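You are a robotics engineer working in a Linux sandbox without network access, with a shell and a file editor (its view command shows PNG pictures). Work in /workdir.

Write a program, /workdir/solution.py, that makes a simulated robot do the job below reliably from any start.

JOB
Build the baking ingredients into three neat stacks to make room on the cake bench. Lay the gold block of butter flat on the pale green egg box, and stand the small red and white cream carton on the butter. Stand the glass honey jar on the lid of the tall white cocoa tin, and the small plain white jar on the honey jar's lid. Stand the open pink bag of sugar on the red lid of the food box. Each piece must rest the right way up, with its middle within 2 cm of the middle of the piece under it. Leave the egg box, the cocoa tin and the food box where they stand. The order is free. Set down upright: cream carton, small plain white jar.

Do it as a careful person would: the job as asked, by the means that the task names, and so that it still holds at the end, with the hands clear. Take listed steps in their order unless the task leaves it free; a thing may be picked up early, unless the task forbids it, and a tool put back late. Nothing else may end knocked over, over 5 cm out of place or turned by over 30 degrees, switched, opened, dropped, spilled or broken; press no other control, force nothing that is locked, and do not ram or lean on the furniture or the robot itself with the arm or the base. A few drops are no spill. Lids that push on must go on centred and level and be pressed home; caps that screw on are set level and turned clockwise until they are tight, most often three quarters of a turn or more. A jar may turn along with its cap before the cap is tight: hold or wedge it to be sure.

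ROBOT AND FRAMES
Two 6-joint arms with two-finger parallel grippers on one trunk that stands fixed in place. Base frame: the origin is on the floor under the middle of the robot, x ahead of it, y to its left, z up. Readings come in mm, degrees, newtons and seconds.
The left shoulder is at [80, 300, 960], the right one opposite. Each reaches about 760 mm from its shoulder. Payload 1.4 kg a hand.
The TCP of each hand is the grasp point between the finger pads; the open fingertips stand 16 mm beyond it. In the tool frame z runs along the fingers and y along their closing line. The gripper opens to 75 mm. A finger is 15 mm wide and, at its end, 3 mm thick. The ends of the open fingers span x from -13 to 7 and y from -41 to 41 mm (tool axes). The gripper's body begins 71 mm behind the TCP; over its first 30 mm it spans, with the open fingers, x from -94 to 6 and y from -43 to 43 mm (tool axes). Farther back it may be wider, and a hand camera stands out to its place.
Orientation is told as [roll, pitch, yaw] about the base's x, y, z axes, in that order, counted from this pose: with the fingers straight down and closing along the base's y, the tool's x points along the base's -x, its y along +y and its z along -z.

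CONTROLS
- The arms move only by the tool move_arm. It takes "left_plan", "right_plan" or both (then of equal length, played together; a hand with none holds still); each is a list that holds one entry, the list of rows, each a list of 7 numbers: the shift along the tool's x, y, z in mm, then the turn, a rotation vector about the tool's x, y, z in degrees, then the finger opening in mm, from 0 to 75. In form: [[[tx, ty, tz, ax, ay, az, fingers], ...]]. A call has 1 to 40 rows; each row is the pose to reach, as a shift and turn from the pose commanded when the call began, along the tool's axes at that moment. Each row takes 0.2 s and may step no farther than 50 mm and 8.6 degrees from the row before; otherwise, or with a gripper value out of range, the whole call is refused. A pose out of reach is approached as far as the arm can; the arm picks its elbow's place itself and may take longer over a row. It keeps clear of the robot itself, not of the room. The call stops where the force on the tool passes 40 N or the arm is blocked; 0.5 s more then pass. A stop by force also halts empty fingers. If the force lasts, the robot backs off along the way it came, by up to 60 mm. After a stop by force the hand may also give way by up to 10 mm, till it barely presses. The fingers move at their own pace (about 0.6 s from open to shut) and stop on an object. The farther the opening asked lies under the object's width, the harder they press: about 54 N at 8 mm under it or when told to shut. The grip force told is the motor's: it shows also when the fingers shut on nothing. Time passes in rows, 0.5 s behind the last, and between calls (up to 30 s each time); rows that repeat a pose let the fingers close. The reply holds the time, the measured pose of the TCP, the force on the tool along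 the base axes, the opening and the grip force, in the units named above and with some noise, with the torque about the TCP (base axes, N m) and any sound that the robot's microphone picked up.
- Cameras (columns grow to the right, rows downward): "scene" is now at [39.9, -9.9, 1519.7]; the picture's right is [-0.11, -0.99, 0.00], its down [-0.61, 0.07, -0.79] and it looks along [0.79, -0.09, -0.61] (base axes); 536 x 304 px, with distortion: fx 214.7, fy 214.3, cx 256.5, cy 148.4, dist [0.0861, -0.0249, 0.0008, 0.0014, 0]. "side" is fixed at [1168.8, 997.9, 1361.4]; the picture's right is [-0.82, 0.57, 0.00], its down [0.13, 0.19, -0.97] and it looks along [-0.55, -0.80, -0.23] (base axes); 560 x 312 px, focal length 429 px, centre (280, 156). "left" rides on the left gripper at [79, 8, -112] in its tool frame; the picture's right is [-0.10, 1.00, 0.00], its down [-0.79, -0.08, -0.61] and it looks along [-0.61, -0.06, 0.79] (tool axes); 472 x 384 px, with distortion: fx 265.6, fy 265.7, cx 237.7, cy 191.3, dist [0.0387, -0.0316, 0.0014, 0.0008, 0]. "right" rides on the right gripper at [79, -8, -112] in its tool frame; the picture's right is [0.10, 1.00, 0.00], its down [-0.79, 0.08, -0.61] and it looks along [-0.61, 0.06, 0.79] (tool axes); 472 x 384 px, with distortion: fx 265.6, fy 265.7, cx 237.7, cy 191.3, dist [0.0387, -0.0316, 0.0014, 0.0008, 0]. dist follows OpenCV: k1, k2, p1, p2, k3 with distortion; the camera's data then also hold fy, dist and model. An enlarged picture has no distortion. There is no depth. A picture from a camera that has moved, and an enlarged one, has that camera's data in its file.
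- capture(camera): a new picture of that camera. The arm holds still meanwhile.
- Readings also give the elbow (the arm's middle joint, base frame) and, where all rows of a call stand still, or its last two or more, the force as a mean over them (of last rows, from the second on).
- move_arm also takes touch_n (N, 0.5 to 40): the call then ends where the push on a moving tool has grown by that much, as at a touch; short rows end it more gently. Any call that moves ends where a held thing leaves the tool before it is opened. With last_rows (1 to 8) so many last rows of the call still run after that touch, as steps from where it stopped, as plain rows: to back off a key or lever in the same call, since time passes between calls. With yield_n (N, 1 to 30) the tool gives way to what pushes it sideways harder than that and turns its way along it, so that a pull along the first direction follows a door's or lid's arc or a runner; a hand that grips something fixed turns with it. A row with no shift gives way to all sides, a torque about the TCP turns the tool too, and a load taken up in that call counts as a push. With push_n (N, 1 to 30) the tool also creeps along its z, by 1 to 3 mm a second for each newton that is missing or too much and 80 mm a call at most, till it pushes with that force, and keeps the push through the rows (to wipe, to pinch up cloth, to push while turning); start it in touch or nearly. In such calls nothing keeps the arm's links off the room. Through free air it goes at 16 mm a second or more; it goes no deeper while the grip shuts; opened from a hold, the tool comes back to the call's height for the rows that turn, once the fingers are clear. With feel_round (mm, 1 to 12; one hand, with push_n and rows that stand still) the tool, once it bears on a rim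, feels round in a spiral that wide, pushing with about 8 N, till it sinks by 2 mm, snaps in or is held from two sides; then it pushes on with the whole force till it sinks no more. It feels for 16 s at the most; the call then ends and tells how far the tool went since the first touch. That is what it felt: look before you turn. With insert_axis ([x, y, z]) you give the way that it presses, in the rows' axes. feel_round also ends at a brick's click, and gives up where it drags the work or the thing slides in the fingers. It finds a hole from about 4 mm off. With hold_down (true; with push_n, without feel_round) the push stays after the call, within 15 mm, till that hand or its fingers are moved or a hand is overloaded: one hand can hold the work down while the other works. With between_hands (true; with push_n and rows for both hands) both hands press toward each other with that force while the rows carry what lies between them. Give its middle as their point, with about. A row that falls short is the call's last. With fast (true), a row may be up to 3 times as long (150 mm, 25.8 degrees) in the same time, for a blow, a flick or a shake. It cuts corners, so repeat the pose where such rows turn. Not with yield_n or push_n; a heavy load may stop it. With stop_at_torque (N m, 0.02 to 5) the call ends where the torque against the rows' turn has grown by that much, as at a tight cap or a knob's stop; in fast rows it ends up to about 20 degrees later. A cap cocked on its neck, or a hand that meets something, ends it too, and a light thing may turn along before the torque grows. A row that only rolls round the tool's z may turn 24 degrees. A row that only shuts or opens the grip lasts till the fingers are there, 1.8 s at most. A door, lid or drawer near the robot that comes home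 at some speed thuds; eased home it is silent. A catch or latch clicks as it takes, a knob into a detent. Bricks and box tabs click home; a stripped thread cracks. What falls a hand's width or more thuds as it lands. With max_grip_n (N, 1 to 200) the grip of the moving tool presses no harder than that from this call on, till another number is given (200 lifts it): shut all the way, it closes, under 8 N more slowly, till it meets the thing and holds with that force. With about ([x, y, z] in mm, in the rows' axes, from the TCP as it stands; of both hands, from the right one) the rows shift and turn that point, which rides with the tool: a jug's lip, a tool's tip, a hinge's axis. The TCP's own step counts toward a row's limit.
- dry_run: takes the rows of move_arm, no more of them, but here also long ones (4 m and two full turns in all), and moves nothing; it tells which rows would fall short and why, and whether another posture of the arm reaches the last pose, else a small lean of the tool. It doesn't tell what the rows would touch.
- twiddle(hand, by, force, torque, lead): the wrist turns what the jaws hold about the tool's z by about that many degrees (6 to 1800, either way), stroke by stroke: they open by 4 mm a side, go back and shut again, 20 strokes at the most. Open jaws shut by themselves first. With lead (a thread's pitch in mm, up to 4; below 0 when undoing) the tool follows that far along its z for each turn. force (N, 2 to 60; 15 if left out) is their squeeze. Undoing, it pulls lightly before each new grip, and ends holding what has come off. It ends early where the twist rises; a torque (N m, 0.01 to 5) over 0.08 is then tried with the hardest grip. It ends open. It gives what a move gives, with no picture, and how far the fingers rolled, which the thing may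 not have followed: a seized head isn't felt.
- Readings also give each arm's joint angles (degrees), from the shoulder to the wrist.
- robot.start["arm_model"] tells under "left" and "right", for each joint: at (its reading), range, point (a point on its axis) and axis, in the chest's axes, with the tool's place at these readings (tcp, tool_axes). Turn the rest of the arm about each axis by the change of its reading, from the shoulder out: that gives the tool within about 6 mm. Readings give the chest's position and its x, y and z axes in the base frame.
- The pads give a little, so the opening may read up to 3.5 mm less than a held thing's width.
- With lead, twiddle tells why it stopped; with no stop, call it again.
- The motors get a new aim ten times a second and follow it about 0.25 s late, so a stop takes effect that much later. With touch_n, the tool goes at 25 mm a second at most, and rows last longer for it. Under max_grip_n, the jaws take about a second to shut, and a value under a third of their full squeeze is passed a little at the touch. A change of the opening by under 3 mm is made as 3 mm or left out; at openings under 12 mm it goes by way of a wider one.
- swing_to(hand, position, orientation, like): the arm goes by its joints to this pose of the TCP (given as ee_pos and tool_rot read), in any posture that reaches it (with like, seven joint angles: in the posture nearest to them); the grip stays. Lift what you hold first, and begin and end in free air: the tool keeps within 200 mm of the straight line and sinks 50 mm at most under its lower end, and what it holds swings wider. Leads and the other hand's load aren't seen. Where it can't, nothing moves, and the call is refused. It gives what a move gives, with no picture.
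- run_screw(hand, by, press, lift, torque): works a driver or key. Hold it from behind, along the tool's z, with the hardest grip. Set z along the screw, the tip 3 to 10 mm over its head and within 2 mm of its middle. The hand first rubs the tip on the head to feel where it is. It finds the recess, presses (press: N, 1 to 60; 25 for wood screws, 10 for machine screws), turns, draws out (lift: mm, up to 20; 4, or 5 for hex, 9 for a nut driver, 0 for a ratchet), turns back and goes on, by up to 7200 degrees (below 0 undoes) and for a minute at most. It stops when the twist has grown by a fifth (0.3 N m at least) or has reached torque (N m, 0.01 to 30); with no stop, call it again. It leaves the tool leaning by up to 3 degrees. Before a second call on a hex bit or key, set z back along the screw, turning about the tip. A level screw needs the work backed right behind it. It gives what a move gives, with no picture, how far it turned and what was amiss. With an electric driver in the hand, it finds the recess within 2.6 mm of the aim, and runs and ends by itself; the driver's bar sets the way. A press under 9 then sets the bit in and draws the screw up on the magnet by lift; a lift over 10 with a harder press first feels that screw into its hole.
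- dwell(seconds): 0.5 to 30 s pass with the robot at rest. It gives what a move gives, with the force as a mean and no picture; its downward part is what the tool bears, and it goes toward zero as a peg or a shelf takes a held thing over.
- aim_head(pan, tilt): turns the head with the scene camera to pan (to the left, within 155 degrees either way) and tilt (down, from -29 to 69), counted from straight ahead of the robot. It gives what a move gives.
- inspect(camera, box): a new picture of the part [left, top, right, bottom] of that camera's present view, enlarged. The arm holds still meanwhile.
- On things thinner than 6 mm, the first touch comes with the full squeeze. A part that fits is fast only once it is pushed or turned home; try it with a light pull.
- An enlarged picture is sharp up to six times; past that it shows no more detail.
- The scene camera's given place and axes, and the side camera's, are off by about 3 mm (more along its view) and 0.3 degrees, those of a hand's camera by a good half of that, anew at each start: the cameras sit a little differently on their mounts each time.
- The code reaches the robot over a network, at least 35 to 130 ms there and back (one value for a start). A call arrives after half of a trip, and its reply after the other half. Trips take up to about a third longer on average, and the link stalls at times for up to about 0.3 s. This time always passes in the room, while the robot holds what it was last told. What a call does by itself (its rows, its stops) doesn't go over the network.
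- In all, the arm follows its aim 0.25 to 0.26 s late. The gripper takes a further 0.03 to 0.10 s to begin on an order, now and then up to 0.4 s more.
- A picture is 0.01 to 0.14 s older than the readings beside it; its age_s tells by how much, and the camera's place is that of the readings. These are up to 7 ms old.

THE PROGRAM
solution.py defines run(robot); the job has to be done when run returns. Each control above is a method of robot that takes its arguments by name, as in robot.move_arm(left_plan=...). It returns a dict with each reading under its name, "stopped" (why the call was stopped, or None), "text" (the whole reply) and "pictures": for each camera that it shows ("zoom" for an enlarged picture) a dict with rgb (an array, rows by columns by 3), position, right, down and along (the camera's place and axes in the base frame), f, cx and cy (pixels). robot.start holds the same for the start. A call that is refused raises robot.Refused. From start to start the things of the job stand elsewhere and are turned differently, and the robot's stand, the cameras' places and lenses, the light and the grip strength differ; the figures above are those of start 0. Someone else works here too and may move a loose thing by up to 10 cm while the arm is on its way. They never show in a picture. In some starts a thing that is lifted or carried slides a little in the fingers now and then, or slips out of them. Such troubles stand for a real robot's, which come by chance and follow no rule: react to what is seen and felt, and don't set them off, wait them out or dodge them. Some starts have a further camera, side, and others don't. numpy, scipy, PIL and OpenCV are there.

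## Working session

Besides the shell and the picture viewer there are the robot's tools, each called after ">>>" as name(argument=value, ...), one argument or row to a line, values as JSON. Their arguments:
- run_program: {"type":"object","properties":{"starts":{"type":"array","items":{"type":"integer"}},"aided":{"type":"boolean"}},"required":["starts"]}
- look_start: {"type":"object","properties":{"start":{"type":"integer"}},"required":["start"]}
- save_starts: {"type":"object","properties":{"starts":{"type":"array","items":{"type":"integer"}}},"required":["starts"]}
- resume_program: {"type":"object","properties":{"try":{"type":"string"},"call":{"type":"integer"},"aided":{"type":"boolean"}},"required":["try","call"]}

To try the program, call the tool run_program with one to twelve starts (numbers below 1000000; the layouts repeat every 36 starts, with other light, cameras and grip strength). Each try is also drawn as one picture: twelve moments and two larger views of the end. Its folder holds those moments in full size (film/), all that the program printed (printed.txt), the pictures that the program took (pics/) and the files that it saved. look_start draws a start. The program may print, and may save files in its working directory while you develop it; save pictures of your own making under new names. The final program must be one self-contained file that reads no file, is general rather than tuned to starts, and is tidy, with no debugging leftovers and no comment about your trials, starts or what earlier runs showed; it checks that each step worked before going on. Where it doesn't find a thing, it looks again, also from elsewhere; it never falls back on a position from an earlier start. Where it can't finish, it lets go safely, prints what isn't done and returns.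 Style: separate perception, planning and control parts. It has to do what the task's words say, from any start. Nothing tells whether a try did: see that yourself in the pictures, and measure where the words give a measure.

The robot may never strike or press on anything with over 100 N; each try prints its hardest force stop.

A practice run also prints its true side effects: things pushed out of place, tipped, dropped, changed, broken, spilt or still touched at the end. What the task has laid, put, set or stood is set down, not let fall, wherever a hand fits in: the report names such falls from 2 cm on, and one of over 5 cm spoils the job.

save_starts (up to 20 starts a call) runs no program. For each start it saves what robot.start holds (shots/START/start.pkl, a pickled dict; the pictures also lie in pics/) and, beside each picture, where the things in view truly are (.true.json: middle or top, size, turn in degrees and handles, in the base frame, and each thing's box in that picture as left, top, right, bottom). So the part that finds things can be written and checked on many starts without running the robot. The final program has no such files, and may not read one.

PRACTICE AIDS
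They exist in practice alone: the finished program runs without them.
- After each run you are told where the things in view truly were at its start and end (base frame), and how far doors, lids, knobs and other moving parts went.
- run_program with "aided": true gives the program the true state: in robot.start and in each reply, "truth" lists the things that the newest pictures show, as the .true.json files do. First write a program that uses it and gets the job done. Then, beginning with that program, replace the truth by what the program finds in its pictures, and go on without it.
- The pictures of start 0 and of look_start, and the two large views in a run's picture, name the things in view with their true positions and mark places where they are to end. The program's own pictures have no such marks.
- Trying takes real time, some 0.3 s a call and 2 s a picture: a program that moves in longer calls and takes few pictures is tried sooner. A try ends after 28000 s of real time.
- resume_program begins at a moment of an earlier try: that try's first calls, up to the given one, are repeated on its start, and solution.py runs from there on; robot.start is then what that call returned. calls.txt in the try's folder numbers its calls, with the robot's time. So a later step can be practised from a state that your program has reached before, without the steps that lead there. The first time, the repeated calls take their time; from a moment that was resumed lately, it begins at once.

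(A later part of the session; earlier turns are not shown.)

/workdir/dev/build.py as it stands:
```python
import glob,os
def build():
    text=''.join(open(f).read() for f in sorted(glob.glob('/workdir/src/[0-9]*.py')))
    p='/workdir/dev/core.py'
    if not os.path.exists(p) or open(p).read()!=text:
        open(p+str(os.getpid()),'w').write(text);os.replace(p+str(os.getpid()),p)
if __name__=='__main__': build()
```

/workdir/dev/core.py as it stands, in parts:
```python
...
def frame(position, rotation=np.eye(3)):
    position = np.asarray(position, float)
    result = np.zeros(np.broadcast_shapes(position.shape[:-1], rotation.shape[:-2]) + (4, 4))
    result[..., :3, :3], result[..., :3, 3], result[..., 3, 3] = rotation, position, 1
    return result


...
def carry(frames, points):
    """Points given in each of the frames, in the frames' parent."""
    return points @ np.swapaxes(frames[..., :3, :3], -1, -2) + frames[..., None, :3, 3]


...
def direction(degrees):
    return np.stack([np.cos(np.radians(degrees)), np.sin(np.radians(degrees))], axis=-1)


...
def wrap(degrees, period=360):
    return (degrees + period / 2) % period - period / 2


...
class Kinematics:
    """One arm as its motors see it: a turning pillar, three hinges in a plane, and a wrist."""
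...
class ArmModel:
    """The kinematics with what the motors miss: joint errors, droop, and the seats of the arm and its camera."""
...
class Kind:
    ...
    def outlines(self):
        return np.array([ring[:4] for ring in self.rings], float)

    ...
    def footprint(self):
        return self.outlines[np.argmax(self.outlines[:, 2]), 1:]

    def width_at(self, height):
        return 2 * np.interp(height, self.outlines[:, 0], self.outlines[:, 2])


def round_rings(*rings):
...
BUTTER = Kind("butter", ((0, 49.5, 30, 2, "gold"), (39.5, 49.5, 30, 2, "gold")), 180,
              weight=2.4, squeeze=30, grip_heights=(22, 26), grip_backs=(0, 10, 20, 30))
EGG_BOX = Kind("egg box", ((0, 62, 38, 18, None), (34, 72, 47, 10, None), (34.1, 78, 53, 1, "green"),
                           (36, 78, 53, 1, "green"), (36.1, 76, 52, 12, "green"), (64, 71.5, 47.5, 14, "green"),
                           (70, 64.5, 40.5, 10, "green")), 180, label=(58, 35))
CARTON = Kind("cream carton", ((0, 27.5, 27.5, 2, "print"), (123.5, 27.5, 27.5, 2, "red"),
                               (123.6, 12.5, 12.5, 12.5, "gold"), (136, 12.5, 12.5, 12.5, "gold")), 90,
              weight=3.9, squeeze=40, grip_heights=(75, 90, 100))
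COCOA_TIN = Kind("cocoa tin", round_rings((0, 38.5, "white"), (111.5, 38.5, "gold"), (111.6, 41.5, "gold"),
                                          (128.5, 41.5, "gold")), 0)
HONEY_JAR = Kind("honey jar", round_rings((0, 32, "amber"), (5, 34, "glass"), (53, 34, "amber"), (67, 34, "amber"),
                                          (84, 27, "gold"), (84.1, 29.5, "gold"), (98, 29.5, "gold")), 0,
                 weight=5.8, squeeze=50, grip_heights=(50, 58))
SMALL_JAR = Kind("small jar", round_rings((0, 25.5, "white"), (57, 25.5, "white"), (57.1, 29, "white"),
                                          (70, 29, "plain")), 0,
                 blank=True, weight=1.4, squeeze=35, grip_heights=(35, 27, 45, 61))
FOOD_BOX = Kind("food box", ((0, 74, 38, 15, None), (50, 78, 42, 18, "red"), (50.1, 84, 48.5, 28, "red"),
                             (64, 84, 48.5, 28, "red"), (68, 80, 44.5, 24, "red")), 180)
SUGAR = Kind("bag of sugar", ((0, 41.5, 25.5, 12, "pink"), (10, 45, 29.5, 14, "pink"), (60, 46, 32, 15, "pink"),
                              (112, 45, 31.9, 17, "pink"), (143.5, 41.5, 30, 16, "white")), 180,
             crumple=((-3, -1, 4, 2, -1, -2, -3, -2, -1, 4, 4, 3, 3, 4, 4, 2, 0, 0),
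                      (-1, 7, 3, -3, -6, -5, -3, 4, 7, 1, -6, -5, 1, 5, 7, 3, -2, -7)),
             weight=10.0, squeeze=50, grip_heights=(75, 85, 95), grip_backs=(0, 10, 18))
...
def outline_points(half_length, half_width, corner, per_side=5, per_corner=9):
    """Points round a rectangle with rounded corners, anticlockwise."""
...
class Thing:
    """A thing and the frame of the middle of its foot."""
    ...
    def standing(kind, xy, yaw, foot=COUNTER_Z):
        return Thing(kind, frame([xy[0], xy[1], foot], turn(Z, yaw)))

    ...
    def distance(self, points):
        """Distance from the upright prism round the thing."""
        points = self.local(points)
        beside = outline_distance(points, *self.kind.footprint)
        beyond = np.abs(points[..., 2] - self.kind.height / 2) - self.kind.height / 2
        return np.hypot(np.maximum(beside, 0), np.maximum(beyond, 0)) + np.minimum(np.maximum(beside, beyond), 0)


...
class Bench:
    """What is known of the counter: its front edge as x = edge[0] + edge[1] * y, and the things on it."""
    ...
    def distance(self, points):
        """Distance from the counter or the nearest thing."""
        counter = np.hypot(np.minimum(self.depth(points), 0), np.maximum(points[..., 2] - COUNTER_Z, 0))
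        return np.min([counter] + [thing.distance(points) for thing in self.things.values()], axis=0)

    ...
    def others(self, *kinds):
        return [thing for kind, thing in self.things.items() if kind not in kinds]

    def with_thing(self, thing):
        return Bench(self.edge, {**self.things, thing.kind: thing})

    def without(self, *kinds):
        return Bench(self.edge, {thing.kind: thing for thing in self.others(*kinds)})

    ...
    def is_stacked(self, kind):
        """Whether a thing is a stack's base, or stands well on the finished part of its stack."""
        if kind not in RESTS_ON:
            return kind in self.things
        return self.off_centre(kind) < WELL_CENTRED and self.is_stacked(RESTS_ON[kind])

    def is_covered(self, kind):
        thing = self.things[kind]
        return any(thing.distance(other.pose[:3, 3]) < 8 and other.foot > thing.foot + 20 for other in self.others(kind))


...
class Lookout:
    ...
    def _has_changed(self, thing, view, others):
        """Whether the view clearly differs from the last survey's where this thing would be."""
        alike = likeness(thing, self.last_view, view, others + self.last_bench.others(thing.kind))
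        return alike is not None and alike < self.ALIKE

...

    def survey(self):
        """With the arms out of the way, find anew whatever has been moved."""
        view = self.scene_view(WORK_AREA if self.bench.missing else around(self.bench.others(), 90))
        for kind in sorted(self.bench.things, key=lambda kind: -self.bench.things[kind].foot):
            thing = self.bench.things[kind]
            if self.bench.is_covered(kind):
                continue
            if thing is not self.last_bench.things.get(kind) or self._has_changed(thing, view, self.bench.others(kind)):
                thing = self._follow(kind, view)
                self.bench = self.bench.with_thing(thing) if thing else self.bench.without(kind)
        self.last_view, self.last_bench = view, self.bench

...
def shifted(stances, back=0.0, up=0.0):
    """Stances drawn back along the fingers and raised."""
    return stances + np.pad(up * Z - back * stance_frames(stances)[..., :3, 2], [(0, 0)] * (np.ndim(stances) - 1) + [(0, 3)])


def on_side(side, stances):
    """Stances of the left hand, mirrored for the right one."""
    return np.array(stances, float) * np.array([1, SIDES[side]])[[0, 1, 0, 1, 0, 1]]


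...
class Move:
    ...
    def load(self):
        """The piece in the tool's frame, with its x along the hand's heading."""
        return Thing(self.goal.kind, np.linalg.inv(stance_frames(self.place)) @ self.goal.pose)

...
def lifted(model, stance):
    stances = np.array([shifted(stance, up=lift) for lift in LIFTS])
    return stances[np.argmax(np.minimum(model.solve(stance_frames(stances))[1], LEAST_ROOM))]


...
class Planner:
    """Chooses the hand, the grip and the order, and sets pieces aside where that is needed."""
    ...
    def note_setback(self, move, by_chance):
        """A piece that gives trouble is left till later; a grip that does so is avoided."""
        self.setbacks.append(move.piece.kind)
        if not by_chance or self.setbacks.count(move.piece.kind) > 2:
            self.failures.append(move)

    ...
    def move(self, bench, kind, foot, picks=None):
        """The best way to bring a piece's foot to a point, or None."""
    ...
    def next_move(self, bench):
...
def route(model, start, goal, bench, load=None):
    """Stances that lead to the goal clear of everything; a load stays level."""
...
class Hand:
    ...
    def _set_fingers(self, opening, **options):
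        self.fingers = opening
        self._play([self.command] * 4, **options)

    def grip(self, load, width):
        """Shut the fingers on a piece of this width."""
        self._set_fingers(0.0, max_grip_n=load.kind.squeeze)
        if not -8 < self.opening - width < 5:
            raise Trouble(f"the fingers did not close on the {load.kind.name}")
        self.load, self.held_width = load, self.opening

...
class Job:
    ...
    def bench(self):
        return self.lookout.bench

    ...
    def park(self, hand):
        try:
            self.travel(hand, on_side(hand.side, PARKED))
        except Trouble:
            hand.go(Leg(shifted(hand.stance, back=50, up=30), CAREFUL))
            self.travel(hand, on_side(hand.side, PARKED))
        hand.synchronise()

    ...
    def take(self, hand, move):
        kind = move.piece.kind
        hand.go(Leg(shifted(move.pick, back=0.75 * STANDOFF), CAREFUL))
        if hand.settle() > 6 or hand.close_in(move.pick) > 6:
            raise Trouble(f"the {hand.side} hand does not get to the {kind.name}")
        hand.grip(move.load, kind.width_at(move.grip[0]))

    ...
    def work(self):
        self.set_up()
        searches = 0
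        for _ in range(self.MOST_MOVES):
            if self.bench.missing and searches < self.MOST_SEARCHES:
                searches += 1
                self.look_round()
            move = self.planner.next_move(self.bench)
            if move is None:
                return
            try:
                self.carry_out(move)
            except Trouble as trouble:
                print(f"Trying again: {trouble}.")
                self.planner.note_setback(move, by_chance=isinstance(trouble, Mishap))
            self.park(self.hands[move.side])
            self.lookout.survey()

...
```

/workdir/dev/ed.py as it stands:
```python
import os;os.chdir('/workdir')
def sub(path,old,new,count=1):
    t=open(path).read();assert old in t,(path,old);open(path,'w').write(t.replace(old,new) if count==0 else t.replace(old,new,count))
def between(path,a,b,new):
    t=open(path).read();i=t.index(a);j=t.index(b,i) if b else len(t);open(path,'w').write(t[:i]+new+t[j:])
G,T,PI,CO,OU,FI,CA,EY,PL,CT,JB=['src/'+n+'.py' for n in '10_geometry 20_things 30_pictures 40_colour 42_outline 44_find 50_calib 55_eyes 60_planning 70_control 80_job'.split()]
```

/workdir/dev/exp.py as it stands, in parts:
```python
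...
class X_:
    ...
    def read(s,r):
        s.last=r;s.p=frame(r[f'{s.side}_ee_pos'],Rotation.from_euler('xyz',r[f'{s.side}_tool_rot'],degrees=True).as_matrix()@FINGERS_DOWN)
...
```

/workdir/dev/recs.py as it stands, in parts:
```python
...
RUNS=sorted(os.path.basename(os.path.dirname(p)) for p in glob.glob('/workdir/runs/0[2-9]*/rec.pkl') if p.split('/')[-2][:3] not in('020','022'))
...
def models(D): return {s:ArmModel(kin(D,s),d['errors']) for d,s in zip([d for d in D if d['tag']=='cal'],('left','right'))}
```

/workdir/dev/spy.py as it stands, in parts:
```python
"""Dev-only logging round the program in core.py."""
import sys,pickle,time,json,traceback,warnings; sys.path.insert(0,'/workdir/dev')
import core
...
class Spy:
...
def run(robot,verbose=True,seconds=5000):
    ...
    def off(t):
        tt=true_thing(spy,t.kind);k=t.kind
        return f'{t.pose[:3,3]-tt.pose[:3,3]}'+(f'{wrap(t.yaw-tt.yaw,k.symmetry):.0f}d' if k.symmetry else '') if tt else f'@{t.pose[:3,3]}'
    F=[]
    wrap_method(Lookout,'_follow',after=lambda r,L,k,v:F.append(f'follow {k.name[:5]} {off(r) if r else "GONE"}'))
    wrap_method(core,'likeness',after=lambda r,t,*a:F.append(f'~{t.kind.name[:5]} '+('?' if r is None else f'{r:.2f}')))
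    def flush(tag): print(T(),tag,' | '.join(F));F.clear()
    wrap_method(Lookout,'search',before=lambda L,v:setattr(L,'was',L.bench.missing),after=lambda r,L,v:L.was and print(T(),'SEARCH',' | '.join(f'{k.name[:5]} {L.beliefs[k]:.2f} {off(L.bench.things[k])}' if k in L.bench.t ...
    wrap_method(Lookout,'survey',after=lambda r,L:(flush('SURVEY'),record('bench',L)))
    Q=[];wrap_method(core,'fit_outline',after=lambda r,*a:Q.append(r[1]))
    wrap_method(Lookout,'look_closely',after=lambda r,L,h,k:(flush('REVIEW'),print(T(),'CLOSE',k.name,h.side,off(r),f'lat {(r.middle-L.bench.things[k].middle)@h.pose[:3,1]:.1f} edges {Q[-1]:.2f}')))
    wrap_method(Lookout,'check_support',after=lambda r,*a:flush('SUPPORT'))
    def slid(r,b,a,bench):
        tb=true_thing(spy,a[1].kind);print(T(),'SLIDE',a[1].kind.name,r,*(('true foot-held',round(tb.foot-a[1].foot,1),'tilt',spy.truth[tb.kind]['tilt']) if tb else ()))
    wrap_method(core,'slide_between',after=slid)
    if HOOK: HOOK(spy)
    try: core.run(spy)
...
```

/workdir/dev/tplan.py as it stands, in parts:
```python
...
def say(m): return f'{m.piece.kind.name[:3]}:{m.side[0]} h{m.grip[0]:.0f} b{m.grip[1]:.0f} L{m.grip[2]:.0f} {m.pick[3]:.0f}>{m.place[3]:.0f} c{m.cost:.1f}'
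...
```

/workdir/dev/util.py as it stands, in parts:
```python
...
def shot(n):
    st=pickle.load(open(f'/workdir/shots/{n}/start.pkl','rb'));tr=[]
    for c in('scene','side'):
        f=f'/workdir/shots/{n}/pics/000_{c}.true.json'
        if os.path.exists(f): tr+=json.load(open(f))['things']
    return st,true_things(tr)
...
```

```bash
cd /workdir/runs; for d in 024_*; do echo == $d; grep -E "MOVE small|fingers \(0|Trying" $d/log.txt | grep -A2 "MOVE small" | grep -v '^--' | sed -E 's/dq\[[^]]*\]//' | cut -c1-200 | head -24; done
```

```text
== 024_start36
[ 322.3 #188] MOVE small jar:right grip[27.  0. 80.] pick[ 576.9 -327.8  937.    -6. ] place[ 677.6 -301.5 1163.5    0. ] cost 6.2
[ 339.8 #199]  fingers (0.0,) {'max_grip_n': 35} r at[ 577.1 -327.9  936.6] err[-0.3 -0.1  0.4 -0.1 -0.   0. ]  gap 4  open 53.5 f[-3.9 -0.5  1.4] 32.7
== 024_start39
[ 332.0 #189] MOVE small jar:right grip[35.  0. 75.] pick[ 534.7 -282.7  945.     0. ] place[ 627.2 -201.1 1171.5   12. ] cost 1.8
[ 347.8 #198]  fingers (0.0,) {'max_grip_n': 35} r at[ 535.5 -282.3  945.9] err[-0.9 -0.2 -0.9  0.1  0.5  0.1]  gap 3  open 56.2 f[-3.6  0.1  0.2] 30.4
Trying again: the fingers did not close on the small jar.
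[ 360.1 #208] MOVE small jar:right grip[35.  0. 75.] pick[ 534.7 -282.7  945.     0. ] place[ 627.2 -201.1 1171.5   12. ] cost 9.8
[ 377.2 #219]  fingers (0.0,) {'max_grip_n': 35} r at[ 535.4 -281.5  946.6] err[-0.7 -0.3 -1.6  0.   0.5 -0.1]  gap 3  open 56.2 f[-3.4  0.   1.1] 32.2
Trying again: the fingers did not close on the small jar.
[ 390.2 #229] MOVE small jar:right grip[35.  0. 40.] pick[ 534.7 -282.7  945.     0. ] place[471.4 -82.7 945.   30. ] cost 0.0 PARK
[ 421.9 #243]  fingers (0.0,) {'max_grip_n': 35} r at[ 533.  -279.8  942.6] err[ 1.7 -1.4  2.4 -0.1 -0.4 -0.2]  gap 4  open 54.7 f[ 0.1 -0.2  0.9] 31.3
[ 444.7 #260] MOVE small jar:right grip[45.  0. 90.] pick[471.9 -80.1 955.   18. ] place[ 627.2 -201.1 1181.5   12. ] cost 1.2
[ 462.4 #270]  fingers (0.0,) {'max_grip_n': 35} r at[472.1 -81.8 955. ] err[ 0.2  0.3 -0.  -0.1 -0.  -0. ]  gap 3  open 56.2 f[-2.7 -1.2  1.3] 33.9
Trying again: the fingers did not close on the small jar.
[ 476.2 #280] MOVE small jar:right grip[45.  0. 90.] pick[471.9 -80.1 955.   18. ] place[ 627.2 -201.1 1181.5   12. ] cost 9.2
[ 495.3 #291]  fingers (0.0,) {'max_grip_n': 35} r at[472.5 -83.  954.1] err[-0.   1.1  0.9  0.3 -0.2  0.2]  gap 2  open 56.2 f[-1.9 -1.3  1. ] 32.7
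Trying again: the fingers did not close on the small jar.
[ 509.3 #301] MOVE small jar:right grip[35.  0. 75.] pick[471.9 -80.1 945.   30. ] place[ 627.2 -201.1 1171.5   12. ] cost 16.1
[ 540.5 #313]  fingers (0.0,) {'max_grip_n': 35} r at[473.8 -83.8 943.9] err[ 0.3 -0.2  1.1  0.2 -0.3 -0.2]  gap 4  open 56.2 f[-0.8 -1.2 -0.5] 32.4
Trying again: the fingers did not close on the small jar.
[ 554.5 #323] MOVE small jar:right grip[45.  0. 90.] pick[471.9 -80.1 955.   18. ] place[ 627.2 -201.1 1181.5   12. ] cost 17.2
[ 583.2 #333]  fingers (0.0,) {'max_grip_n': 35} r at[473.3 -84.9 954.6] err[-0.4  1.3  0.4  0.1 -0.1 -0.3]  gap 2  open 56.2 f[-2.6 -0.1  2.2] 32.7
Trying again: the fingers did not close on the small jar.
[ 597.1 #343] MOVE small jar:right grip[35.  0. 75.] pick[471.9 -80.1 945.   30. ] place[ 627.2 -201.1 1171.5   12. ] cost 24.1
[ 628.1 #355]  fingers (0.0,) {'max_grip_n': 35} r at[475.7 -84.  945.8] err[-0.8 -1.2 -0.8 -0.2 -0.  -0.2]  gap 2  open 56.2 f[-1.3 -0.5 -0.5] 32.9
Trying again: the fingers did not close on the small jar.
[ 642.3 #365] MOVE small jar:right grip[45.  0. 90.] pick[471.9 -80.1 955.   18. ] place[ 627.2 -201.1 1181.5   12. ] cost 25.2
== 024_start40
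[ 324.2 #184] MOVE small jar:right grip[35.  0. 70.] pick[ 473.1 -282.7  945.     6. ] place[ 569.  -225.  1171.5    6. ] cost 0.0
[ 340.5 #194]  fingers (0.0,) {'max_grip_n': 35} r at[ 475.1 -284.4  947.1] err[-1.9  0.9 -2.1 -0.2  0.1 -0. ]  gap 1  open 55.9 f[-2.2 -0.3 -0.3] 31.2
== 024_start41
[ 416.8 #260] MOVE small jar:right grip[27.  0. 80.] pick[ 531.1 -333.1  937.    -6. ] place[ 655.7 -262.  1163.5    6. ] cost 4.0
[ 432.2 #269]  fingers (0.0,) {'max_grip_n': 35} r at[ 532.  -333.4  937.8] err[-0.9 -0.  -0.8 -0.1  0.1 -0. ]  gap 2  open 54.6 f[-3.  -0.2  0.7] 30.4
== 024_start43
[ 340.6 #190] MOVE small jar:right grip[35.  0. 75.] pick[ 476.6 -277.3  945.     0. ] place[ 596.7 -232.1 1171.5    6. ] cost 0.4
[ 357.5 #200]  fingers (0.0,) {'max_grip_n': 35} r at[ 477.5 -277.6  947. ] err[-0.9 -0.2 -2.   0.1  0.3  0.2]  gap 4  open 56.4 f[-3.1 -0.4  1. ] 33.7
Trying again: the fingers did not close on the small jar.
[ 370.8 #210] MOVE small jar:right grip[35.  0. 75.] pick[ 476.6 -277.3  945.     0. ] place[ 596.7 -232.1 1171.5    6. ] cost 8.4
[ 387.8 #220]  fingers (0.0,) {'max_grip_n': 35} r at[ 477.1 -279.9  945.8] err[-0.5  0.  -0.8 -0.1  0.2  0. ]  gap 3  open 55.8 f[-2.8  0.2  1.1] 32.7
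== 024_start44
[ 378.7 #210] MOVE small jar:right grip[35.  0. 75.] pick[ 531.2 -280.4  945.     0. ] place[ 642.6 -271.8 1171.5    0. ] cost 0.3
[ 397.7 #221]  fingers (0.0,) {'max_grip_n': 35} r at[ 532.  -277.6  945.7] err[-0.8  1.1 -0.7 -0.   0.2  0.3]  gap 5  open 56.1 f[-2.   0.1  0. ] 31.5
Trying again: the fingers did not close on the small jar.
[ 410.3 #229] MOVE small jar:right grip[35.  0. 75.] pick[ 531.2 -276.6  945.     0. ] place[ 642.6 -271.8 1171.5    0. ] cost 8.3
[ 428.6 #239]  fingers (0.0,) {'max_grip_n': 35} r at[ 530.8 -275.1  944.7] err[ 0.4  1.8  0.3 -0.   0.   0.2]  gap 4  open 56.4 f[-2.  -1.8 -0.1] 30.7
Trying again: the fingers did not close on the small jar.
[ 441.5 #247] MOVE small jar:right grip[35.  0. 45.] pick[ 531.2 -276.6  945.     6. ] place[474.  123.4 945.   48. ] cost 0.0 PARK
[ 471.8 #258]  fingers (0.0,) {'max_grip_n': 35} r at[ 532.4 -273.8  946.6] err[-1.3 -1.1 -1.6  0.2  0.3 -0.1]  gap 3  open 54.7 f[-1.9 -0.6  1.3] 30.8
[ 499.7 #275] MOVE small jar:right grip[35.  0. 90.] pick[475.5 126.4 945.   42. ] place[ 642.6 -271.8 1171.5    0. ] cost 0.1
[ 523.5 #287]  fingers (0.0,) {'max_grip_n': 35} r at[474.4 126.8 945.3] err[ 0.1  0.7 -0.3 -0.3  0.2 -0. ]  gap 4  open 53.4 f[ 1.1  1.  -0.5] 31.6
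== 024_start47
[ 370.4 #216] MOVE small jar:right grip[27.  0. 80.] pick[ 583.  -281.7  937.     0. ] place[ 678.9 -339.6 1163.5   -6. ] cost 3.1
[ 389.3 #231]  fingers (0.0,) {'max_grip_n': 35} r at[ 583.2 -284.6  936.7] err[-0.2 -0.2  0.3  0.1 -0.2  0. ]  gap 4  open 51.9 f[ 1.  -0.4  0.7] 30.5
== 024_start9
[ 403.9 #243] MOVE small jar:right grip[27.  0. 80.] pick[ 579. -224.  937.    0.] place[ 675.1 -213.4 1163.5    6. ] cost 3.7
[ 421.2 #255]  fingers (0.0,) {'max_grip_n': 35} r at[ 579.3 -224.   936.5] err[-0.3 -0.5  0.5  0.2 -0.3 -0. ]  gap 4  open 52.1 f[-3.2 -0.7  1.4] 33.1
```

```bash
cd /workdir/runs; for d in 024_start41 024_start44 024_start9; do echo == $d; grep -B9 -A6 -E "Trying again: the (butter|bag|honey|cream)" $d/log.txt | grep -v settled | sed -E 's/dq\[[^]]*\]//; s/err\[[^]]*\]//' | cut -c1-230 ; done | head -120
```

```text
== 024_start41
[ 110.0 #68]   go 1 42.0 r at[ 437.4 -380.5 1211.3]   gap 2  open 75.0 f[2.  0.  2.1]
[ 117.1 #71]   go 1 42.0 r at[ 129.  -518.4 1028.9]   gap 2  open 75.0 f[-0.1  2.4 -2.1]
[ 117.1 #71] CAL 8 [  0.2   0.7  -0.6  -1.8   0.7  -0.1 -11.3  -1.5   2.   -0.    0.3]
[ 117.1 #71] SEARCH food  0.43 [ 2.4 -1.9  0. ]0d | cream 0.31 [ 0.4 -0.9  0. ]-0d | bag o 0.23 [ 1.1 -1.2  0. ]1d | cocoa 0.28 [ 1.7 -2.6  0. ] | honey 0.19 [ 2.2 -2.3  0. ] | butte 0.43 [ 0.7 -0.8  0. ]0d | egg b 0.19 [ 0.  -1.5
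[ 117.1 #77] SURVEY ~food  0.99 | ~cream 0.99 | ~bag o 0.99 | ~cocoa 0.99 | ~honey 0.99 | ~butte 0.99 | ~egg b 0.99 | ~small 0.98
[ 117.1 #77] MOVE butter:left grip[26.  0. 70.] pick[505.7  23.2 936.    0.2] place[ 635.   133.5 1006.    24. ] cost 3.5
      truth butter: [505.0, 24.0, 930.0] -> [478.0, 109.0, 930.0] foot 910.0 yaw -2.0 tilt 0
[ 160.3 #78]   go 2 42.0 l at[432.8  24.3 963.7]   gap 3  open 75.0 f[-1.8  1.4  0.4]
Trying again: the butter has been moved.
[ 168.2 #85]   go 2 42.0 l at[ 130.2  519.6 1028.3]   gap 1  open 75.0 f[ 0.  -2.1 -2.7]
[ 169.0 #92] SURVEY ~food  0.99 | ~cream 0.99 | ~bag o 0.99 | ~cocoa 0.98 | ~honey 0.98 | ~butte -0.01 | ~food  1.00 | ~cream 1.00 | ~bag o 1.00 | ~cocoa 1.00 | ~honey 1.00 | ~butte -0.01 | ~butte 0.05 | follow butte [ 0.6 -0.4  0
[ 169.0 #92] MOVE butter:left grip[26.  0. 70.] pick[478.6 108.6 936.   -2.2] place[ 635.   133.5 1006.    24. ] cost 2.9
[ 181.1 #93]   go 2 42.0 l at[402.7 113.9 962.1]   gap 6  open 75.0 f[-2.8  1.7  0.5]
[ 181.1 #100] REVIEW ~food  1.00 | ~cream 0.99 | ~bag o 0.99 | ~cocoa 0.99 | ~honey 0.99 | ~butte 0.99 | ~egg b 0.99 | ~small 0.98
--
[ 229.3 #134]   go 1 10.0 r at[ 459.9 -100.9  999.2]   gap 1  open 75.0 f[-0.4  0.  -0.6]
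[ 232.1 #135]   go 1 10.0 r at[ 518.4 -100.   986.2]   gap 4  open 75.0 f[-3.6 -1.   0.5]
[ 233.7 #136]  fingers (0.0,) {'max_grip_n': 50} r at[518.5 -99.6 986.2]   gap 4  open 59.6 f[-3.8 -1.6 -0.1] 50.1
      truth bag of sugar: [527.0, -98.0, 979.0] -> [528.0, -95.0, 979.0] foot 910.0 yaw 1.0 tilt 0
      ! stopped stopped in row 13 (right hand): the held thing left the tool; the commanded pose is now the measured one
[ 239.9 #140]  fingers (75.0,) {} r at[ 528.2  -92.2 1140.8]   gap 3  open 74.8 f[-1.4 -1.   0.2] 0.0
[ 243.3 #141]   go 1 10.0 r at[ 451.6  -91.9 1159. ]   gap 4  open 74.8 f[3.8 1.5 1.7]
Trying again: the bag of sugar slipped out of the fingers.
[ 250.0 #142]   go 1 42.0 r at[ 130.  -519.  1030.4]   gap 2  open 74.8 f[ 0.1  2.3 -1.1]
[ 250.7 #149] SURVEY ~butte 1.00 | ~food  1.00 | ~cream 1.00 | ~bag o 0.01 | follow bag o [ 0.1 -1.1  0. ]1d | ~cocoa 1.00 | ~honey 1.00 | ~small 0.99
[ 250.7 #149] MOVE bag of sugar:right grip[75. 10. 75.] pick[518.1 -96.4 985.    1.9] place[ 652.9  -95.  1053.    18. ] cost 1.2
[ 260.2 #150]   go 2 42.0 r at[ 442.1 -103.  1005.4]   gap 5  open 74.8 f[-4.3 -2.6 -0.6]
[ 261.2 #151]   go 1 10.0 r at[ 441.9 -100.2 1005.5]   gap 4  open 74.8 f[-1.8 -3.2  0.4]
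--
[ 353.3 #219]   go 1 10.0 r at[ 479.4 -220.7  980.2]   gap 5  open 75.0 f[-3.6 -0.2 -0.7]
[ 356.1 #220]   go 1 10.0 r at[ 536.7 -221.8  960.2]   gap 4  open 75.0 f[-3.9 -0.6  1.3]
[ 357.6 #221]  fingers (0.0,) {'max_grip_n': 50} r at[ 536.9 -221.1  960.5]   gap 4  open 68.2 f[-5.2 -1.3 -0.1] 50.3
      truth honey jar: [534.0, -219.0, 958.0] -> [537.0, -219.0, 958.0] foot 910.0 yaw 10.0 tilt 0
      ! stopped stopped in row 12 (right hand): the held thing left the tool; the commanded pose is now the measured one
[ 364.1 #225]  fingers (75.0,) {} r at[ 553.1 -217.5 1053.2]   gap 2  open 74.5 f[ 0.  -0.4 -0.1] 0.1
[ 367.5 #226]   go 1 10.0 r at[ 478.5 -215.8 1083.9]   gap 4  open 74.5 f[3.4 0.  1.2]
Trying again: the honey jar slipped out of the fingers.
[ 374.2 #227]   go 1 42.0 r at[ 130.2 -519.6 1029. ]   gap 2  open 74.5 f[ 0.5  3.  -2.5]
[ 375.0 #234] SURVEY ~cream 1.00 | ~bag o 1.00 | ~cocoa 1.00 | ~honey 0.09 | follow honey [ 1.3 -2.4  0. ] | ~small 0.99
[ 375.0 #234] MOVE honey jar:right grip[58.  0. 70.] pick[ 538.3 -221.4  968.     6. ] place[ 653.7 -259.6 1096.5    6. ] cost 0.4
[ 382.1 #235]   go 1 42.0 r at[ 463.8 -228.5  993.9]   gap 3  open 74.5 f[-0.5 -1.3  1.2]
[ 382.1 #239] REVIEW ~cream 0.81 | ~bag o 0.83 | ~cocoa 0.82 | ~honey 0.78 | ~small 0.84
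== 024_start44
[ 315.3 #169]  fingers (0.0,) {'max_grip_n': 40} l at[509.3 256.6 988.4]   gap 3  open 55.4 f[-4.   0.7  0.7] 37.8
      truth cream carton: [504.0, 257.0, 977.0] -> [504.0, 256.0, 1018.0] foot 951.0 yaw -20.0 tilt 1
[ 318.5 #171]   go 2 10.0 l at[ 509.7  254.8 1031.1]   gap 37 B47 open 55.4 f[ 2.   0.4 -4.2]
[ 318.5 #172] SLIDE cream carton 0 true foot-held -5.1 tilt 1
      truth cream carton: [504.0, 256.0, 1018.0] -> [513.0, 254.0, 976.0] foot 910.0 yaw -18.0 tilt 0
      ! stopped stopped in row 4 (left hand): the held thing left the tool; the commanded pose is now the measured one
[ 324.4 #175]  fingers (75.0,) {} l at[ 503.4  246.4 1116.9]   gap 2  open 74.8 f[ 0.3 -0.4 -0.7] 0.0
[ 327.8 #176]   go 1 10.0 l at[ 433.5  269.2 1151.6]   gap 4  open 74.8 f[ 2.  -0.3  1.5]
Trying again: the cream carton slipped out of the fingers.
[ 334.7 #177]   go 1 42.0 l at[ 130.1  516.9 1030.2]   gap 3  open 74.8 f[-0.8 -3.  -2.5]
[ 335.5 #184] SURVEY ~honey 1.00 | ~butte 1.00 | ~bag o 1.00 | ~cream 0.19 | follow cream [ 4.1 -1.9  0. ]-2d | ~small 0.99
[ 335.5 #184] MOVE cream carton:left grip[75.  0. 65.] pick[517.1 252.1 985.  -19.6] place[ 623.   159.9 1094.5  -12. ] cost 0.3
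[ 344.4 #185]   go 2 42.0 l at[ 447.   278.1 1017.5]   gap 4  open 74.8 f[-0.9  0.2  1. ]
[ 344.4 #190] REVIEW ~cream 0.93 | ~bag o 0.94 | ~honey 0.93 | ~butte 0.92 | ~small 0.92
== 024_start9
[ 206.1 #111]   go 1 10.0 l at[517.4 -43.5 995.8]   gap 6  open 74.9 f[-3.8  3.7  0. ]
[ 208.9 #112]   go 1 10.0 l at[577.7 -43.8 985.4]   gap 6  open 74.9 f[-4.7  3.2  0. ]
[ 210.7 #113]  fingers (0.0,) {'max_grip_n': 50} l at[578.4 -43.7 985. ]   gap 5  open 59.4 f[-4.9  3.   0.4] 50.6
      truth bag of sugar: [597.0, -46.0, 979.0] -> [589.0, -48.0, 979.0] foot 910.0 yaw -1.0 tilt 0
      ! stopped stopped in row 13 (left hand): the held thing left the tool; the commanded pose is now the measured one
[ 217.7 #117]  fingers (75.0,) {} l at[ 559.9  -33.5 1153.1]   gap 4  open 74.9 f[-5.   3.5 -2.8] 0.0
[ 221.1 #118]   go 1 10.0 l at[ 481.9  -26.8 1162.8]   gap 6  open 74.9 f[ 4.3 -3.7  1.4]
Trying again: the bag of sugar slipped out of the fingers.
[ 228.9 #119]   go 1 42.0 l at[ 130.8  519.6 1028.5]   gap 3  open 74.9 f[ 0.7 -2.2 -2.9]
[ 229.7 #126] SURVEY ~honey 0.99 | ~food  1.00 | ~cream 1.00 | ~bag o 0.13 | follow bag o [-1.1  4.1  0. ]-1d | ~butte 1.00 | ~egg b 1.00 | ~small 0.99
[ 229.7 #126] MOVE bag of sugar:left grip[75. 18. 85.] pick[569.9 -43.3 985.   -1.8] place[ 692.3   22.6 1053.   -24. ] cost 3.5
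[ 240.7 #127]   go 1 42.0 l at[490.4 -41.2 992.8]   gap 4  open 74.9 f[-2.5  2.9  0.5]
[ 240.7 #134] REVIEW ~food  0.86 | ~cream 0.81 | ~bag o 0.78 | ~honey 0.77 | ~butte 0.80 | ~egg b 0.81 | ~small 0.88
--
[ 293.7 #169]   go 1 10.0 l at[469.8 147.7 947.2]   gap 3  open 74.6 f[-0.8  0.7  3.9]
[ 296.3 #170]   go 1 10.0 l at[526.9 149.5 933.3]   gap 3  open 74.6 f[-4.2  1.   1. ]
[ 297.3 #171]   go 1 10.0 l at[528.5 148.7 935.9]   gap 10  open 74.6 f[-0.3 -0.4 -2.3]
[ 299.3 #172]  fingers (0.0,) {'max_grip_n': 30} l at[528.7 147.3 936.8]   gap 9  open 61.7 f[-1.1  0.2 -0.1] 28.7
      ! stopped stopped in row 11 (left hand): the held thing left the tool; the commanded pose is now the measured one
[ 306.1 #176]  fingers (75.0,) {} l at[532.8 147.4 995.6]   gap 8  open 74.9 f[ 0.   0.8 -2.5] 0.1
[ 309.3 #177]   go 1 10.0 l at[ 454.7  145.6 1015.4]   gap 4  open 74.9 f[ 3.2 -1.5  0.4]
Trying again: the butter slipped out of the fingers.
[ 316.2 #178]   go 1 42.0 l at[ 129.   517.5 1029.2]   gap 1  open 74.9 f[-0.7 -3.  -2.7]
[ 317.0 #185] SURVEY ~honey 1.00 | ~bag o 1.00 | ~cream 1.00 | ~butte 0.50 | ~egg b 1.00 | ~small 1.00
[ 317.0 #185] MOVE butter:left grip[26.  0. 80.] pick[528.5 147.3 936.    0.8] place[ 675.3  261.5 1006.    48. ] cost 5.2
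[ 325.6 #186]   go 2 42.0 l at[449.1 149.2 947. ]   gap 6  open 74.9 f[-3.2  1.6  1.9]
[ 326.6 #187]   go 1 10.0 l at[450.3 145.2 950.9]   gap 7  open 74.9 f[ 0.3  0.4 -3.5]
```

```bash
cd /workdir && cat > /tmp/e.py <<'EOF'
import sys; sys.path.insert(0,'/workdir/dev')
from ed import *
sub(T,"grip_heights=(35, 27, 45, 61))","grip_heights=(27, 33, 61))")
sub(CT,'''    def grip(self, load, width):
        """Shut the fingers on a piece of this width."""
        self._set_fingers(0.0, max_grip_n=load.kind.squeeze)
        if not -8 < self.opening - width < 5:
''','''    def grip(self, load):
        self._set_fingers(0.0, max_grip_n=load.kind.squeeze)
        if not -11 < self.opening - 2 * load.kind.footprint[1] < 5:
''')
sub(JB,"hand.grip(move.load, kind.width_at(move.grip[0]))","hand.grip(move.load)")
sub(T,'''
    def width_at(self, height):
        return 2 * np.interp(height, self.outlines[:, 0], self.outlines[:, 2])
''','')
sub(EY,'''    def survey(self):
        """With the arms out of the way, find anew whatever has been moved."""''','''    def survey(self, handled=None):
        """With the arms out of the way, find anew the piece just handled and whatever has been moved."""''')
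sub(EY,'''            thing = self.bench.things[kind]
            if self.bench.is_covered(kind):
                continue
            if thing is not self.last_bench.things.get(kind) or self._has_changed(thing, view, self.bench.others(kind)):
''','''            if self.bench.is_covered(kind):
                continue
            if kind is handled or self._has_changed(self.bench.things[kind], view, self.bench.others(kind)):
''')
sub(JB,'''            self.park(self.hands[move.side])
            self.lookout.survey()''','''            self.park(self.hands[move.side])
            self.lookout.survey(handled=move.piece.kind)''')
sub('dev/spy.py',"after=lambda r,L:(flush('SURVEY')","after=lambda r,L,**k:(flush('SURVEY')")
EOF
python3 /tmp/e.py; python3 dev/build.py; grep -n width_at src/*.py; cat dev/tplan.py; cat dev/util.py; ls shots
```

```text
from util import *
def setup(n):
    st,T=shot(n);chest=frame(st['chest position'],np.array(st['chest axes']).T)
    return Planner({s:ArmModel(Kinematics(st['arm_model'][s],chest)) for s in SIDES}),Bench(np.array([T[FOOD_BOX].xy[0]-235,0]),T)
def say(m): return f'{m.piece.kind.name[:3]}:{m.side[0]} h{m.grip[0]:.0f} b{m.grip[1]:.0f} L{m.grip[2]:.0f} {m.pick[3]:.0f}>{m.place[3]:.0f} c{m.cost:.1f}'
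if __name__=='__main__':
  for n in map(int,sys.argv[1:]):
    P,B=setup(n);t=time.time();S=P.sequence(B)
    print(n,len(S),' | '.join(map(say,S)),'%.1fs'%(time.time()-t),flush=True)
import sys,pickle,time,json,glob,os; sys.path.insert(0,'/workdir/dev')
import build; build.build()
from core import *
np.set_printoptions(linewidth=200,suppress=True,precision=1)
NAMES={'butter pack':BUTTER,'egg box':EGG_BOX,'light cream carton':CARTON,'honey jar':HONEY_JAR,'small jar':SMALL_JAR,'bag of sugar':SUGAR,'cocoa tin':COCOA_TIN,'food box':FOOD_BOX}
def true_things(truth):
    out={}
    for o in truth:
        if o['name'] in NAMES:
            k=NAMES[o['name']];out[k]=Thing.standing(k,o['centre'][:2],o['yaw'],o['foot_top_z'][0])
        if o['name']=='lid' and o['size'][0]>160 and FOOD_BOX not in out: out[FOOD_BOX]=Thing.standing(FOOD_BOX,o['centre'][:2],o['yaw'])
        if o['name']=='jar lid' and SMALL_JAR not in out: out[SMALL_JAR]=Thing.standing(SMALL_JAR,o['centre'][:2],o['yaw'],o['foot_top_z'][1]-70)
    return out
def shot(n):
    st=pickle.load(open(f'/workdir/shots/{n}/start.pkl','rb'));tr=[]
    for c in('scene','side'):
        f=f'/workdir/shots/{n}/pics/000_{c}.true.json'
        if os.path.exists(f): tr+=json.load(open(f))['things']
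    return st,true_things(tr)
def draw(pic,things,scale=1,col=(0,255,0),im=None):
    if im is None: im=cv2.resize(pic.rgb[...,::-1],None,fx=scale,fy=scale,interpolation=cv2.INTER_CUBIC)
    for t in things:
        m,s,_,_=SURFACES[t.kind].edges(t.local(pic.eye));P=carry(t.pose,m);k=~hidden(P,pic.eye,list(things))
        for a,b in zip(pic.project(carry(t.pose,m-s/3))[k],pic.project(carry(t.pose,m+s/3))[k]):
            if max(abs(a).max(),abs(b).max())<5000: cv2.line(im,tuple(np.round(((a+.5)*scale-.5)*16).astype(int).tolist()),tuple(np.round(((b+.5)*scale-.5)*16).astype(int).tolist()),col,1,cv2.LINE_AA,4)
    return im
def tile(ims,cols,out='/workdir/tmp/m.png'):
    h=max(i.shape[0] for i in ims);w=max(i.shape[1] for i in ims);M=np.zeros(((len(ims)+cols-1)//cols*h,cols*w,3),np.uint8)
    for k,i in enumerate(ims): r,c=divmod(k,cols);M[r*h:r*h+i.shape[0],c*w:c*w+i.shape[1]]=i
    cv2.imwrite(out,M)
0
1
10
11
12
13
14
15
16
17
18
19
2
20
21
22
23
3
4
5
6
7
8
9
```

```bash
cd /workdir/dev && export OMP_NUM_THREADS=1 && cat > t15.py <<'EOF'
from util import *
for n in range(24):
    st,T=shot(n);f=T[FOOD_BOX].xy
    print(n,f,'|',' '.join(f'{k.name[:3]}({(T[k].xy-f)[0]:4.0f},{(T[k].xy-f)[1]:4.0f},{wrap(T[k].yaw,k.symmetry or 1):3.0f})' if k in T else k.name[:3]+'?' for k in (SUGAR,BUTTER,CARTON,EGG_BOX,HONEY_JAR,COCOA_TIN,SMALL_JAR)), np.round(st['chest position']))
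EOF
timeout 100 python3 t15.py
```

```text
0 [710. -90.] | bag(-184,   5,  0) but(-195, 111,  0) cre(-147, 362, 43) egg(-159, 218,  0) hon(-169,-121,  0) coc( -33,-210,  0) sma(-130,-240,  0) [ -0.   0. 960.]
1 [610. -40.] | bag(-168, -17,  0) but(-116,  87,  0) cre(-158, 313,-19) egg( -72, 201,  4) hon(-186,-119,  0) coc( -37,-315,  0) sma(-130,-240,  0) [ -0.  -0. 960.]
2 [660. -90.] | bag(-109,   5,  0) but(-166, 139,  0) cre(-195, 240,-44) egg( -30, 264,-82) hon(-206, -62, -0) coc( -45,-150,  0) sma(-130,-240,  0) [ -0.   0. 960.]
3 [660. -40.] | bag(-181,  15,  0) but(-188, 102,  0) cre(-183, 201,-39) egg( -75, 227, 89) hon(-168,-114,  0) coc( -46,-157,  0) sma(-130,-240,  0) [  0.   0. 960.]
4 [610. -40.] | bag(-116, -33,  0) but(-196,  71,  0) cre(-141, 204,  1) egg( -17, 224, 88) hon(-138,-135,  0) coc( -36,-181,  0) sma(-130,-240,  0) [  0.  -0. 960.]
5 [660. -90.] | bag(-133,  -8,  0) but(-155, 114,  0) cre(-142, 309, 33) egg( -25, 225,-81) hon(-126,-128,  0) coc(  -8,-167,  0) sma(-130,-240,  0) [  0.   0. 960.]
6 [710.  10.] | bag(-115, -26,  0) but(-197, 197,  0) cre(-201, 279,  0) egg( -40, 274, 71) hon(-191,-124,  0) coc( -26,-145,  0) sma(-130,-240,  0) [  0.   0. 960.]
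7 [610. -40.] | bag(-166, -31,  0) but(-189,  78,  0) cre(-197, 180,-32) egg( -20, 204, 79) hon(-202,-125,  0) coc( -14,-192,  0) sma(-130,-240,  0) [ -0.   0. 960.]
8 [660. -40.] | bag(-153, -16,  0) but(-193,  62,  0) cre(-157, 296,-19) egg( -40, 200,-90) hon(-179,-138,  0) coc( -17,-226,  0) sma(-130,-240,  0) [  0.   0. 960.]
9 [710.  10.] | bag(-113, -56,  0) but(-180, 132,  0) cre(-180, 258,-41) egg( -33, 247, 88) hon(-150,-140,  0) coc( -30,-224,  0) sma(-130,-240,  0) [ -0.   0. 960.]
10 [660.  10.] | bag(-133, -74,  0) but(-190,  89,  0) cre(-163, 271,-42) egg( -28, 218, 81) hon(-122,-158,  0) coc(   5,-177,  0) sma(-130,-240,  0) [  0.   0. 960.]
11 [710. -40.] | bag(-155,  -9,  0) but(-142,  75,  0) cre(-189, 173,-16) egg( -71, 324,-47) hon(-162,-123,  0) coc( -33,-297,  0) sma(-130,-240,  0) [ -0.  -0. 960.]
12 [610. -90.] | bag(-132,  30,  0) but(-188, 138,  0) cre(-158, 302,  6) egg( -18, 192,-83) hon(-199,-138,  0) coc( -25,-271,  0) sma(-130,-240,  0) [  0.   0. 960.]
13 [660. -90.] | bag(-179, -29,  0) but(-136,  61,  0) cre(-186, 245, 21) egg( -48, 238, -2) hon(-130,-122,  0) coc(   4,-209,  0) sma(-130,-240,  0) [ -0.   0. 960.]
14 [660.  10.] | bag(-160,  11,  0) but(-190, 114,  0) cre(-195, 220, 40) egg( -55, 282,-63) hon(-141,-124,  0) coc( -12,-173,  0) sma(-130,-240,  0) [  0.   0. 960.]
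15 [710.  10.] | bag(-197, -60,  0) but(-115,  38,  0) cre(-202, 254, 44) egg( -67, 287,-67) hon(-126,-150,  0) coc( -17,-207,  0) sma(-130,-240,  0) [ -0.  -0. 960.]
16 [710. -40.] | bag(-180,   8,  0) but(-157, 115,  0) cre(-171, 293, -2) egg( -27, 319,-23) hon(-124, -89,  0) coc( -15,-234,  0) sma(-130,-240,  0) [ -0.   0. 960.]
17 [660. -40.] | bag(-140, -45,  0) but(-180, 148,  0) cre(-193, 248, 31) egg( -41, 258,-85) hon(-127,-140,  0) coc( -10,-188,  0) sma(-130,-240,  0) [ -0.  -0. 960.]
18 [710. -90.] | bag(-161, -61,  0) but(-156,  78,  0) cre(-186, 361,-10) egg(-149, 206,-13) hon(-150,-140,  0) coc( -25,-230,  0) sma(-130,-240,  0) [ -0.   0. 960.]
19 [660.  10.] | bag(-159,   0,  0) but( -88, 151,  0) cre(-199, 281,-20) egg( -41, 273,  6) hon(-133,-124,  0) coc(   9,-162,  0) sma(-130,-240,  0) [ -0.  -0. 960.]
20 [710. -90.] | bag(-138, -52,  0) but(-109,  33,  0) cre(-177, 299, -2) egg( -11, 229,-77) hon(-139,-157,  0) coc( -16,-268,  0) sma(-130,-240,  0) [  0.   0. 960.]
21 [710.  10.] | bag(-142,   8,  0) but( -64, 133,  0) cre(-201, 363, 13) egg( -59, 314,  7) hon(-134,-147,  0) coc( -29,-321,  0) sma(-130,-240,  0) [ -0.  -0. 960.]
22 [710.  10.] | bag(-128, -28,  0) but(-178, 143,  0) cre(-164, 322,  8) egg( -30, 321,-16) hon(-205,-149,  0) coc(  -3,-181,  0) sma(-130,-240,  0) [ -0.   0. 960.]
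23 [660. -40.] | bag(-173,   1,  0) but(-145, 116,  0) cre(-209, 211,-18) egg( -68, 283, 52) hon(-130,-116,  0) coc( -43,-291,  0) sma(-130,-240,  0) [ -0.   0. 960.]
```

```bash
cd /workdir/dev && export OMP_NUM_THREADS=1 && cat > mc.py <<'EOF'
"""Monte Carlo of the planner on made-up layouts."""
from recs import *
from tplan import say
RANGES={SUGAR:(-200,-105,-75,30),BUTTER:(-197,-60,30,200),CARTON:(-210,-140,170,365),EGG_BOX:(-160,-10,190,325),HONEY_JAR:(-206,-120,-160,-60),COCOA_TIN:(-46,10,-320,-145)}
def gap(a,b): return b.distance(carry(a.pose,np.pad(outline_points(*a.kind.footprint),((0,0),(0,1)),constant_values=20))).min()
def all_models():
    f='/workdir/tmp/models.pkl'
    if not os.path.exists(f):
        out=[]
        for r in RUNS:
            D=load(r);C=[d for d in D if d['tag']=='cal']
            if len(C)==2 and len(C[0]['errors'])==25: out.append((D[0]['model'],D[0]['chest'],[c['errors'] for c in C]))
        pickle.dump(out,open(f,'wb'))
    return [{s:ArmModel(Kinematics(m[s],frame(c[0],np.array(c[1]).T)),e) for s,e in zip(SIDES,E)} for m,c,E in pickle.load(open(f,'rb'))]
MODELS=all_models()
def layout(seed):
    R=np.random.default_rng(seed);f=np.array([R.choice([610,660,710]),R.choice([-90,-40,10])])+R.normal(0,[5,3])
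    while True:
        T={FOOD_BOX:Thing.standing(FOOD_BOX,f,90),SMALL_JAR:Thing.standing(SMALL_JAR,f+[-130,-240],0)}
        for k in (EGG_BOX,COCOA_TIN,SUGAR,BUTTER,HONEY_JAR,CARTON):
            a,b,c,d=RANGES[k]
            for _ in range(50):
                t=Thing.standing(k,f+[R.uniform(a,b),R.uniform(c,d)],R.uniform(0,180) if k in(EGG_BOX,CARTON) else 0)
                if all(gap(t,o)>14 for o in T.values()): T[k]=t;break
        if len(T)==8: break
    if R.random()<.3:
        for _ in range(100):
            k=[BUTTER,BUTTER,SUGAR,CARTON,HONEY_JAR][R.integers(5)];t=Thing.standing(k,T[k].xy+R.uniform(50,100)*direction(R.uniform(0,360)),T[k].yaw+R.uniform(-15,15))
            if all(gap(t,o)>10 for o in T.values() if o.kind is not k) and t.xy[0]>f[0]-205: T[k]=t;break
    return Bench(np.array([f[0]-235,0]),T),MODELS[R.integers(len(MODELS))]
def simulate(B,M):
    P=Planner(M);log=[]
    for _ in range(12):
        m=P.next_move(B)
        if m is None: break
        model=M[m.side];k=m.piece.kind;stage='travel'
        try:
            route(model,on_side(m.side,PARKED),shifted(m.pick,back=STANDOFF),B);stage='laden'
            route(model,lifted(model,m.pick),lifted(model,m.place),B.without(k),m.load);stage='park'
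            B=B.with_thing(m.goal)
            try: route(model,shifted(m.place,back=STANDOFF),on_side(m.side,PARKED),B)
            except Trouble: log.append('!park2');route(model,shifted(shifted(m.place,back=STANDOFF),50,30),on_side(m.side,PARKED),B)
            log.append(say(m)+('' if m.goal.foot>915 else ' PARK'))
        except Trouble: log.append('!'+stage+' '+say(m));P.note_setback(m,False)
    return all(B.is_stacked(k) for k in RESTS_ON),log
if __name__=='__main__':
    for seed in range(int(sys.argv[1]),int(sys.argv[2])):
        t=time.time();B,M=layout(seed);ok,log=simulate(B,M);print(seed,'OK' if ok else 'FAIL',f'{time.time()-t:.0f}s',' | '.join(log),flush=True)
EOF
timeout 300 python3 mc.py 0 6
```

```text
Traceback (most recent call last):
  File "/workdir/dev/mc.py", line 15, in <module>
    MODELS=all_models()
  File "/workdir/dev/mc.py", line 14, in all_models
    return [{s:ArmModel(Kinematics(m[s],frame(c[0],np.array(c[1]).T)),e) for s,e in zip(SIDES,E)} for m,c,E in pickle.load(open(f,'rb'))]
                                                                                                      ^^^^^
TypeError: cannot unpack non-iterable int object
```

```bash
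cd /workdir && python3 dev/build.py && awk 'length>120{print FILENAME": "FNR": "length}' src/*.py; python3 -m pyflakes dev/core.py 2>&1 | head; python3 - <<'EOF'
import ast,re
t=open('/workdir/dev/core.py').read();T=ast.parse(t)
names=set()
for n in ast.walk(T):
    if isinstance(n,(ast.FunctionDef,ast.ClassDef)): names.add(n.name)
    if isinstance(n,ast.Name) and isinstance(n.ctx,ast.Store): names.add(n.id)
    if isinstance(n,ast.Attribute) and isinstance(n.ctx,ast.Store): names.add(n.attr)
loads={n.id for n in ast.walk(T) if isinstance(n,ast.Name) and isinstance(n.ctx,ast.Load)}|{n.attr for n in ast.walk(T) if isinstance(n,ast.Attribute) and isinstance(n.ctx,ast.Load)}
print(sorted(names-loads))
EOF
```

```text
src/20_things.py: 157: 124
src/20_things.py: 187: 121
src/42_outline.py: 56: 123
src/42_outline.py: 125: 129
src/44_find.py: 13: 122
src/44_find.py: 99: 131
src/44_find.py: 100: 135
src/44_find.py: 105: 130
src/44_find.py: 116: 124
src/50_calib.py: 83: 122
src/55_eyes.py: 116: 121
src/55_eyes.py: 141: 122
src/55_eyes.py: 147: 128
src/60_planning.py: 57: 125
src/60_planning.py: 105: 125
src/60_planning.py: 250: 127
src/60_planning.py: 261: 122
src/70_control.py: 180: 126
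src/80_job.py: 48: 127
python3.13: No module named pyflakes
['X', '_', '__init__', 'run']
```

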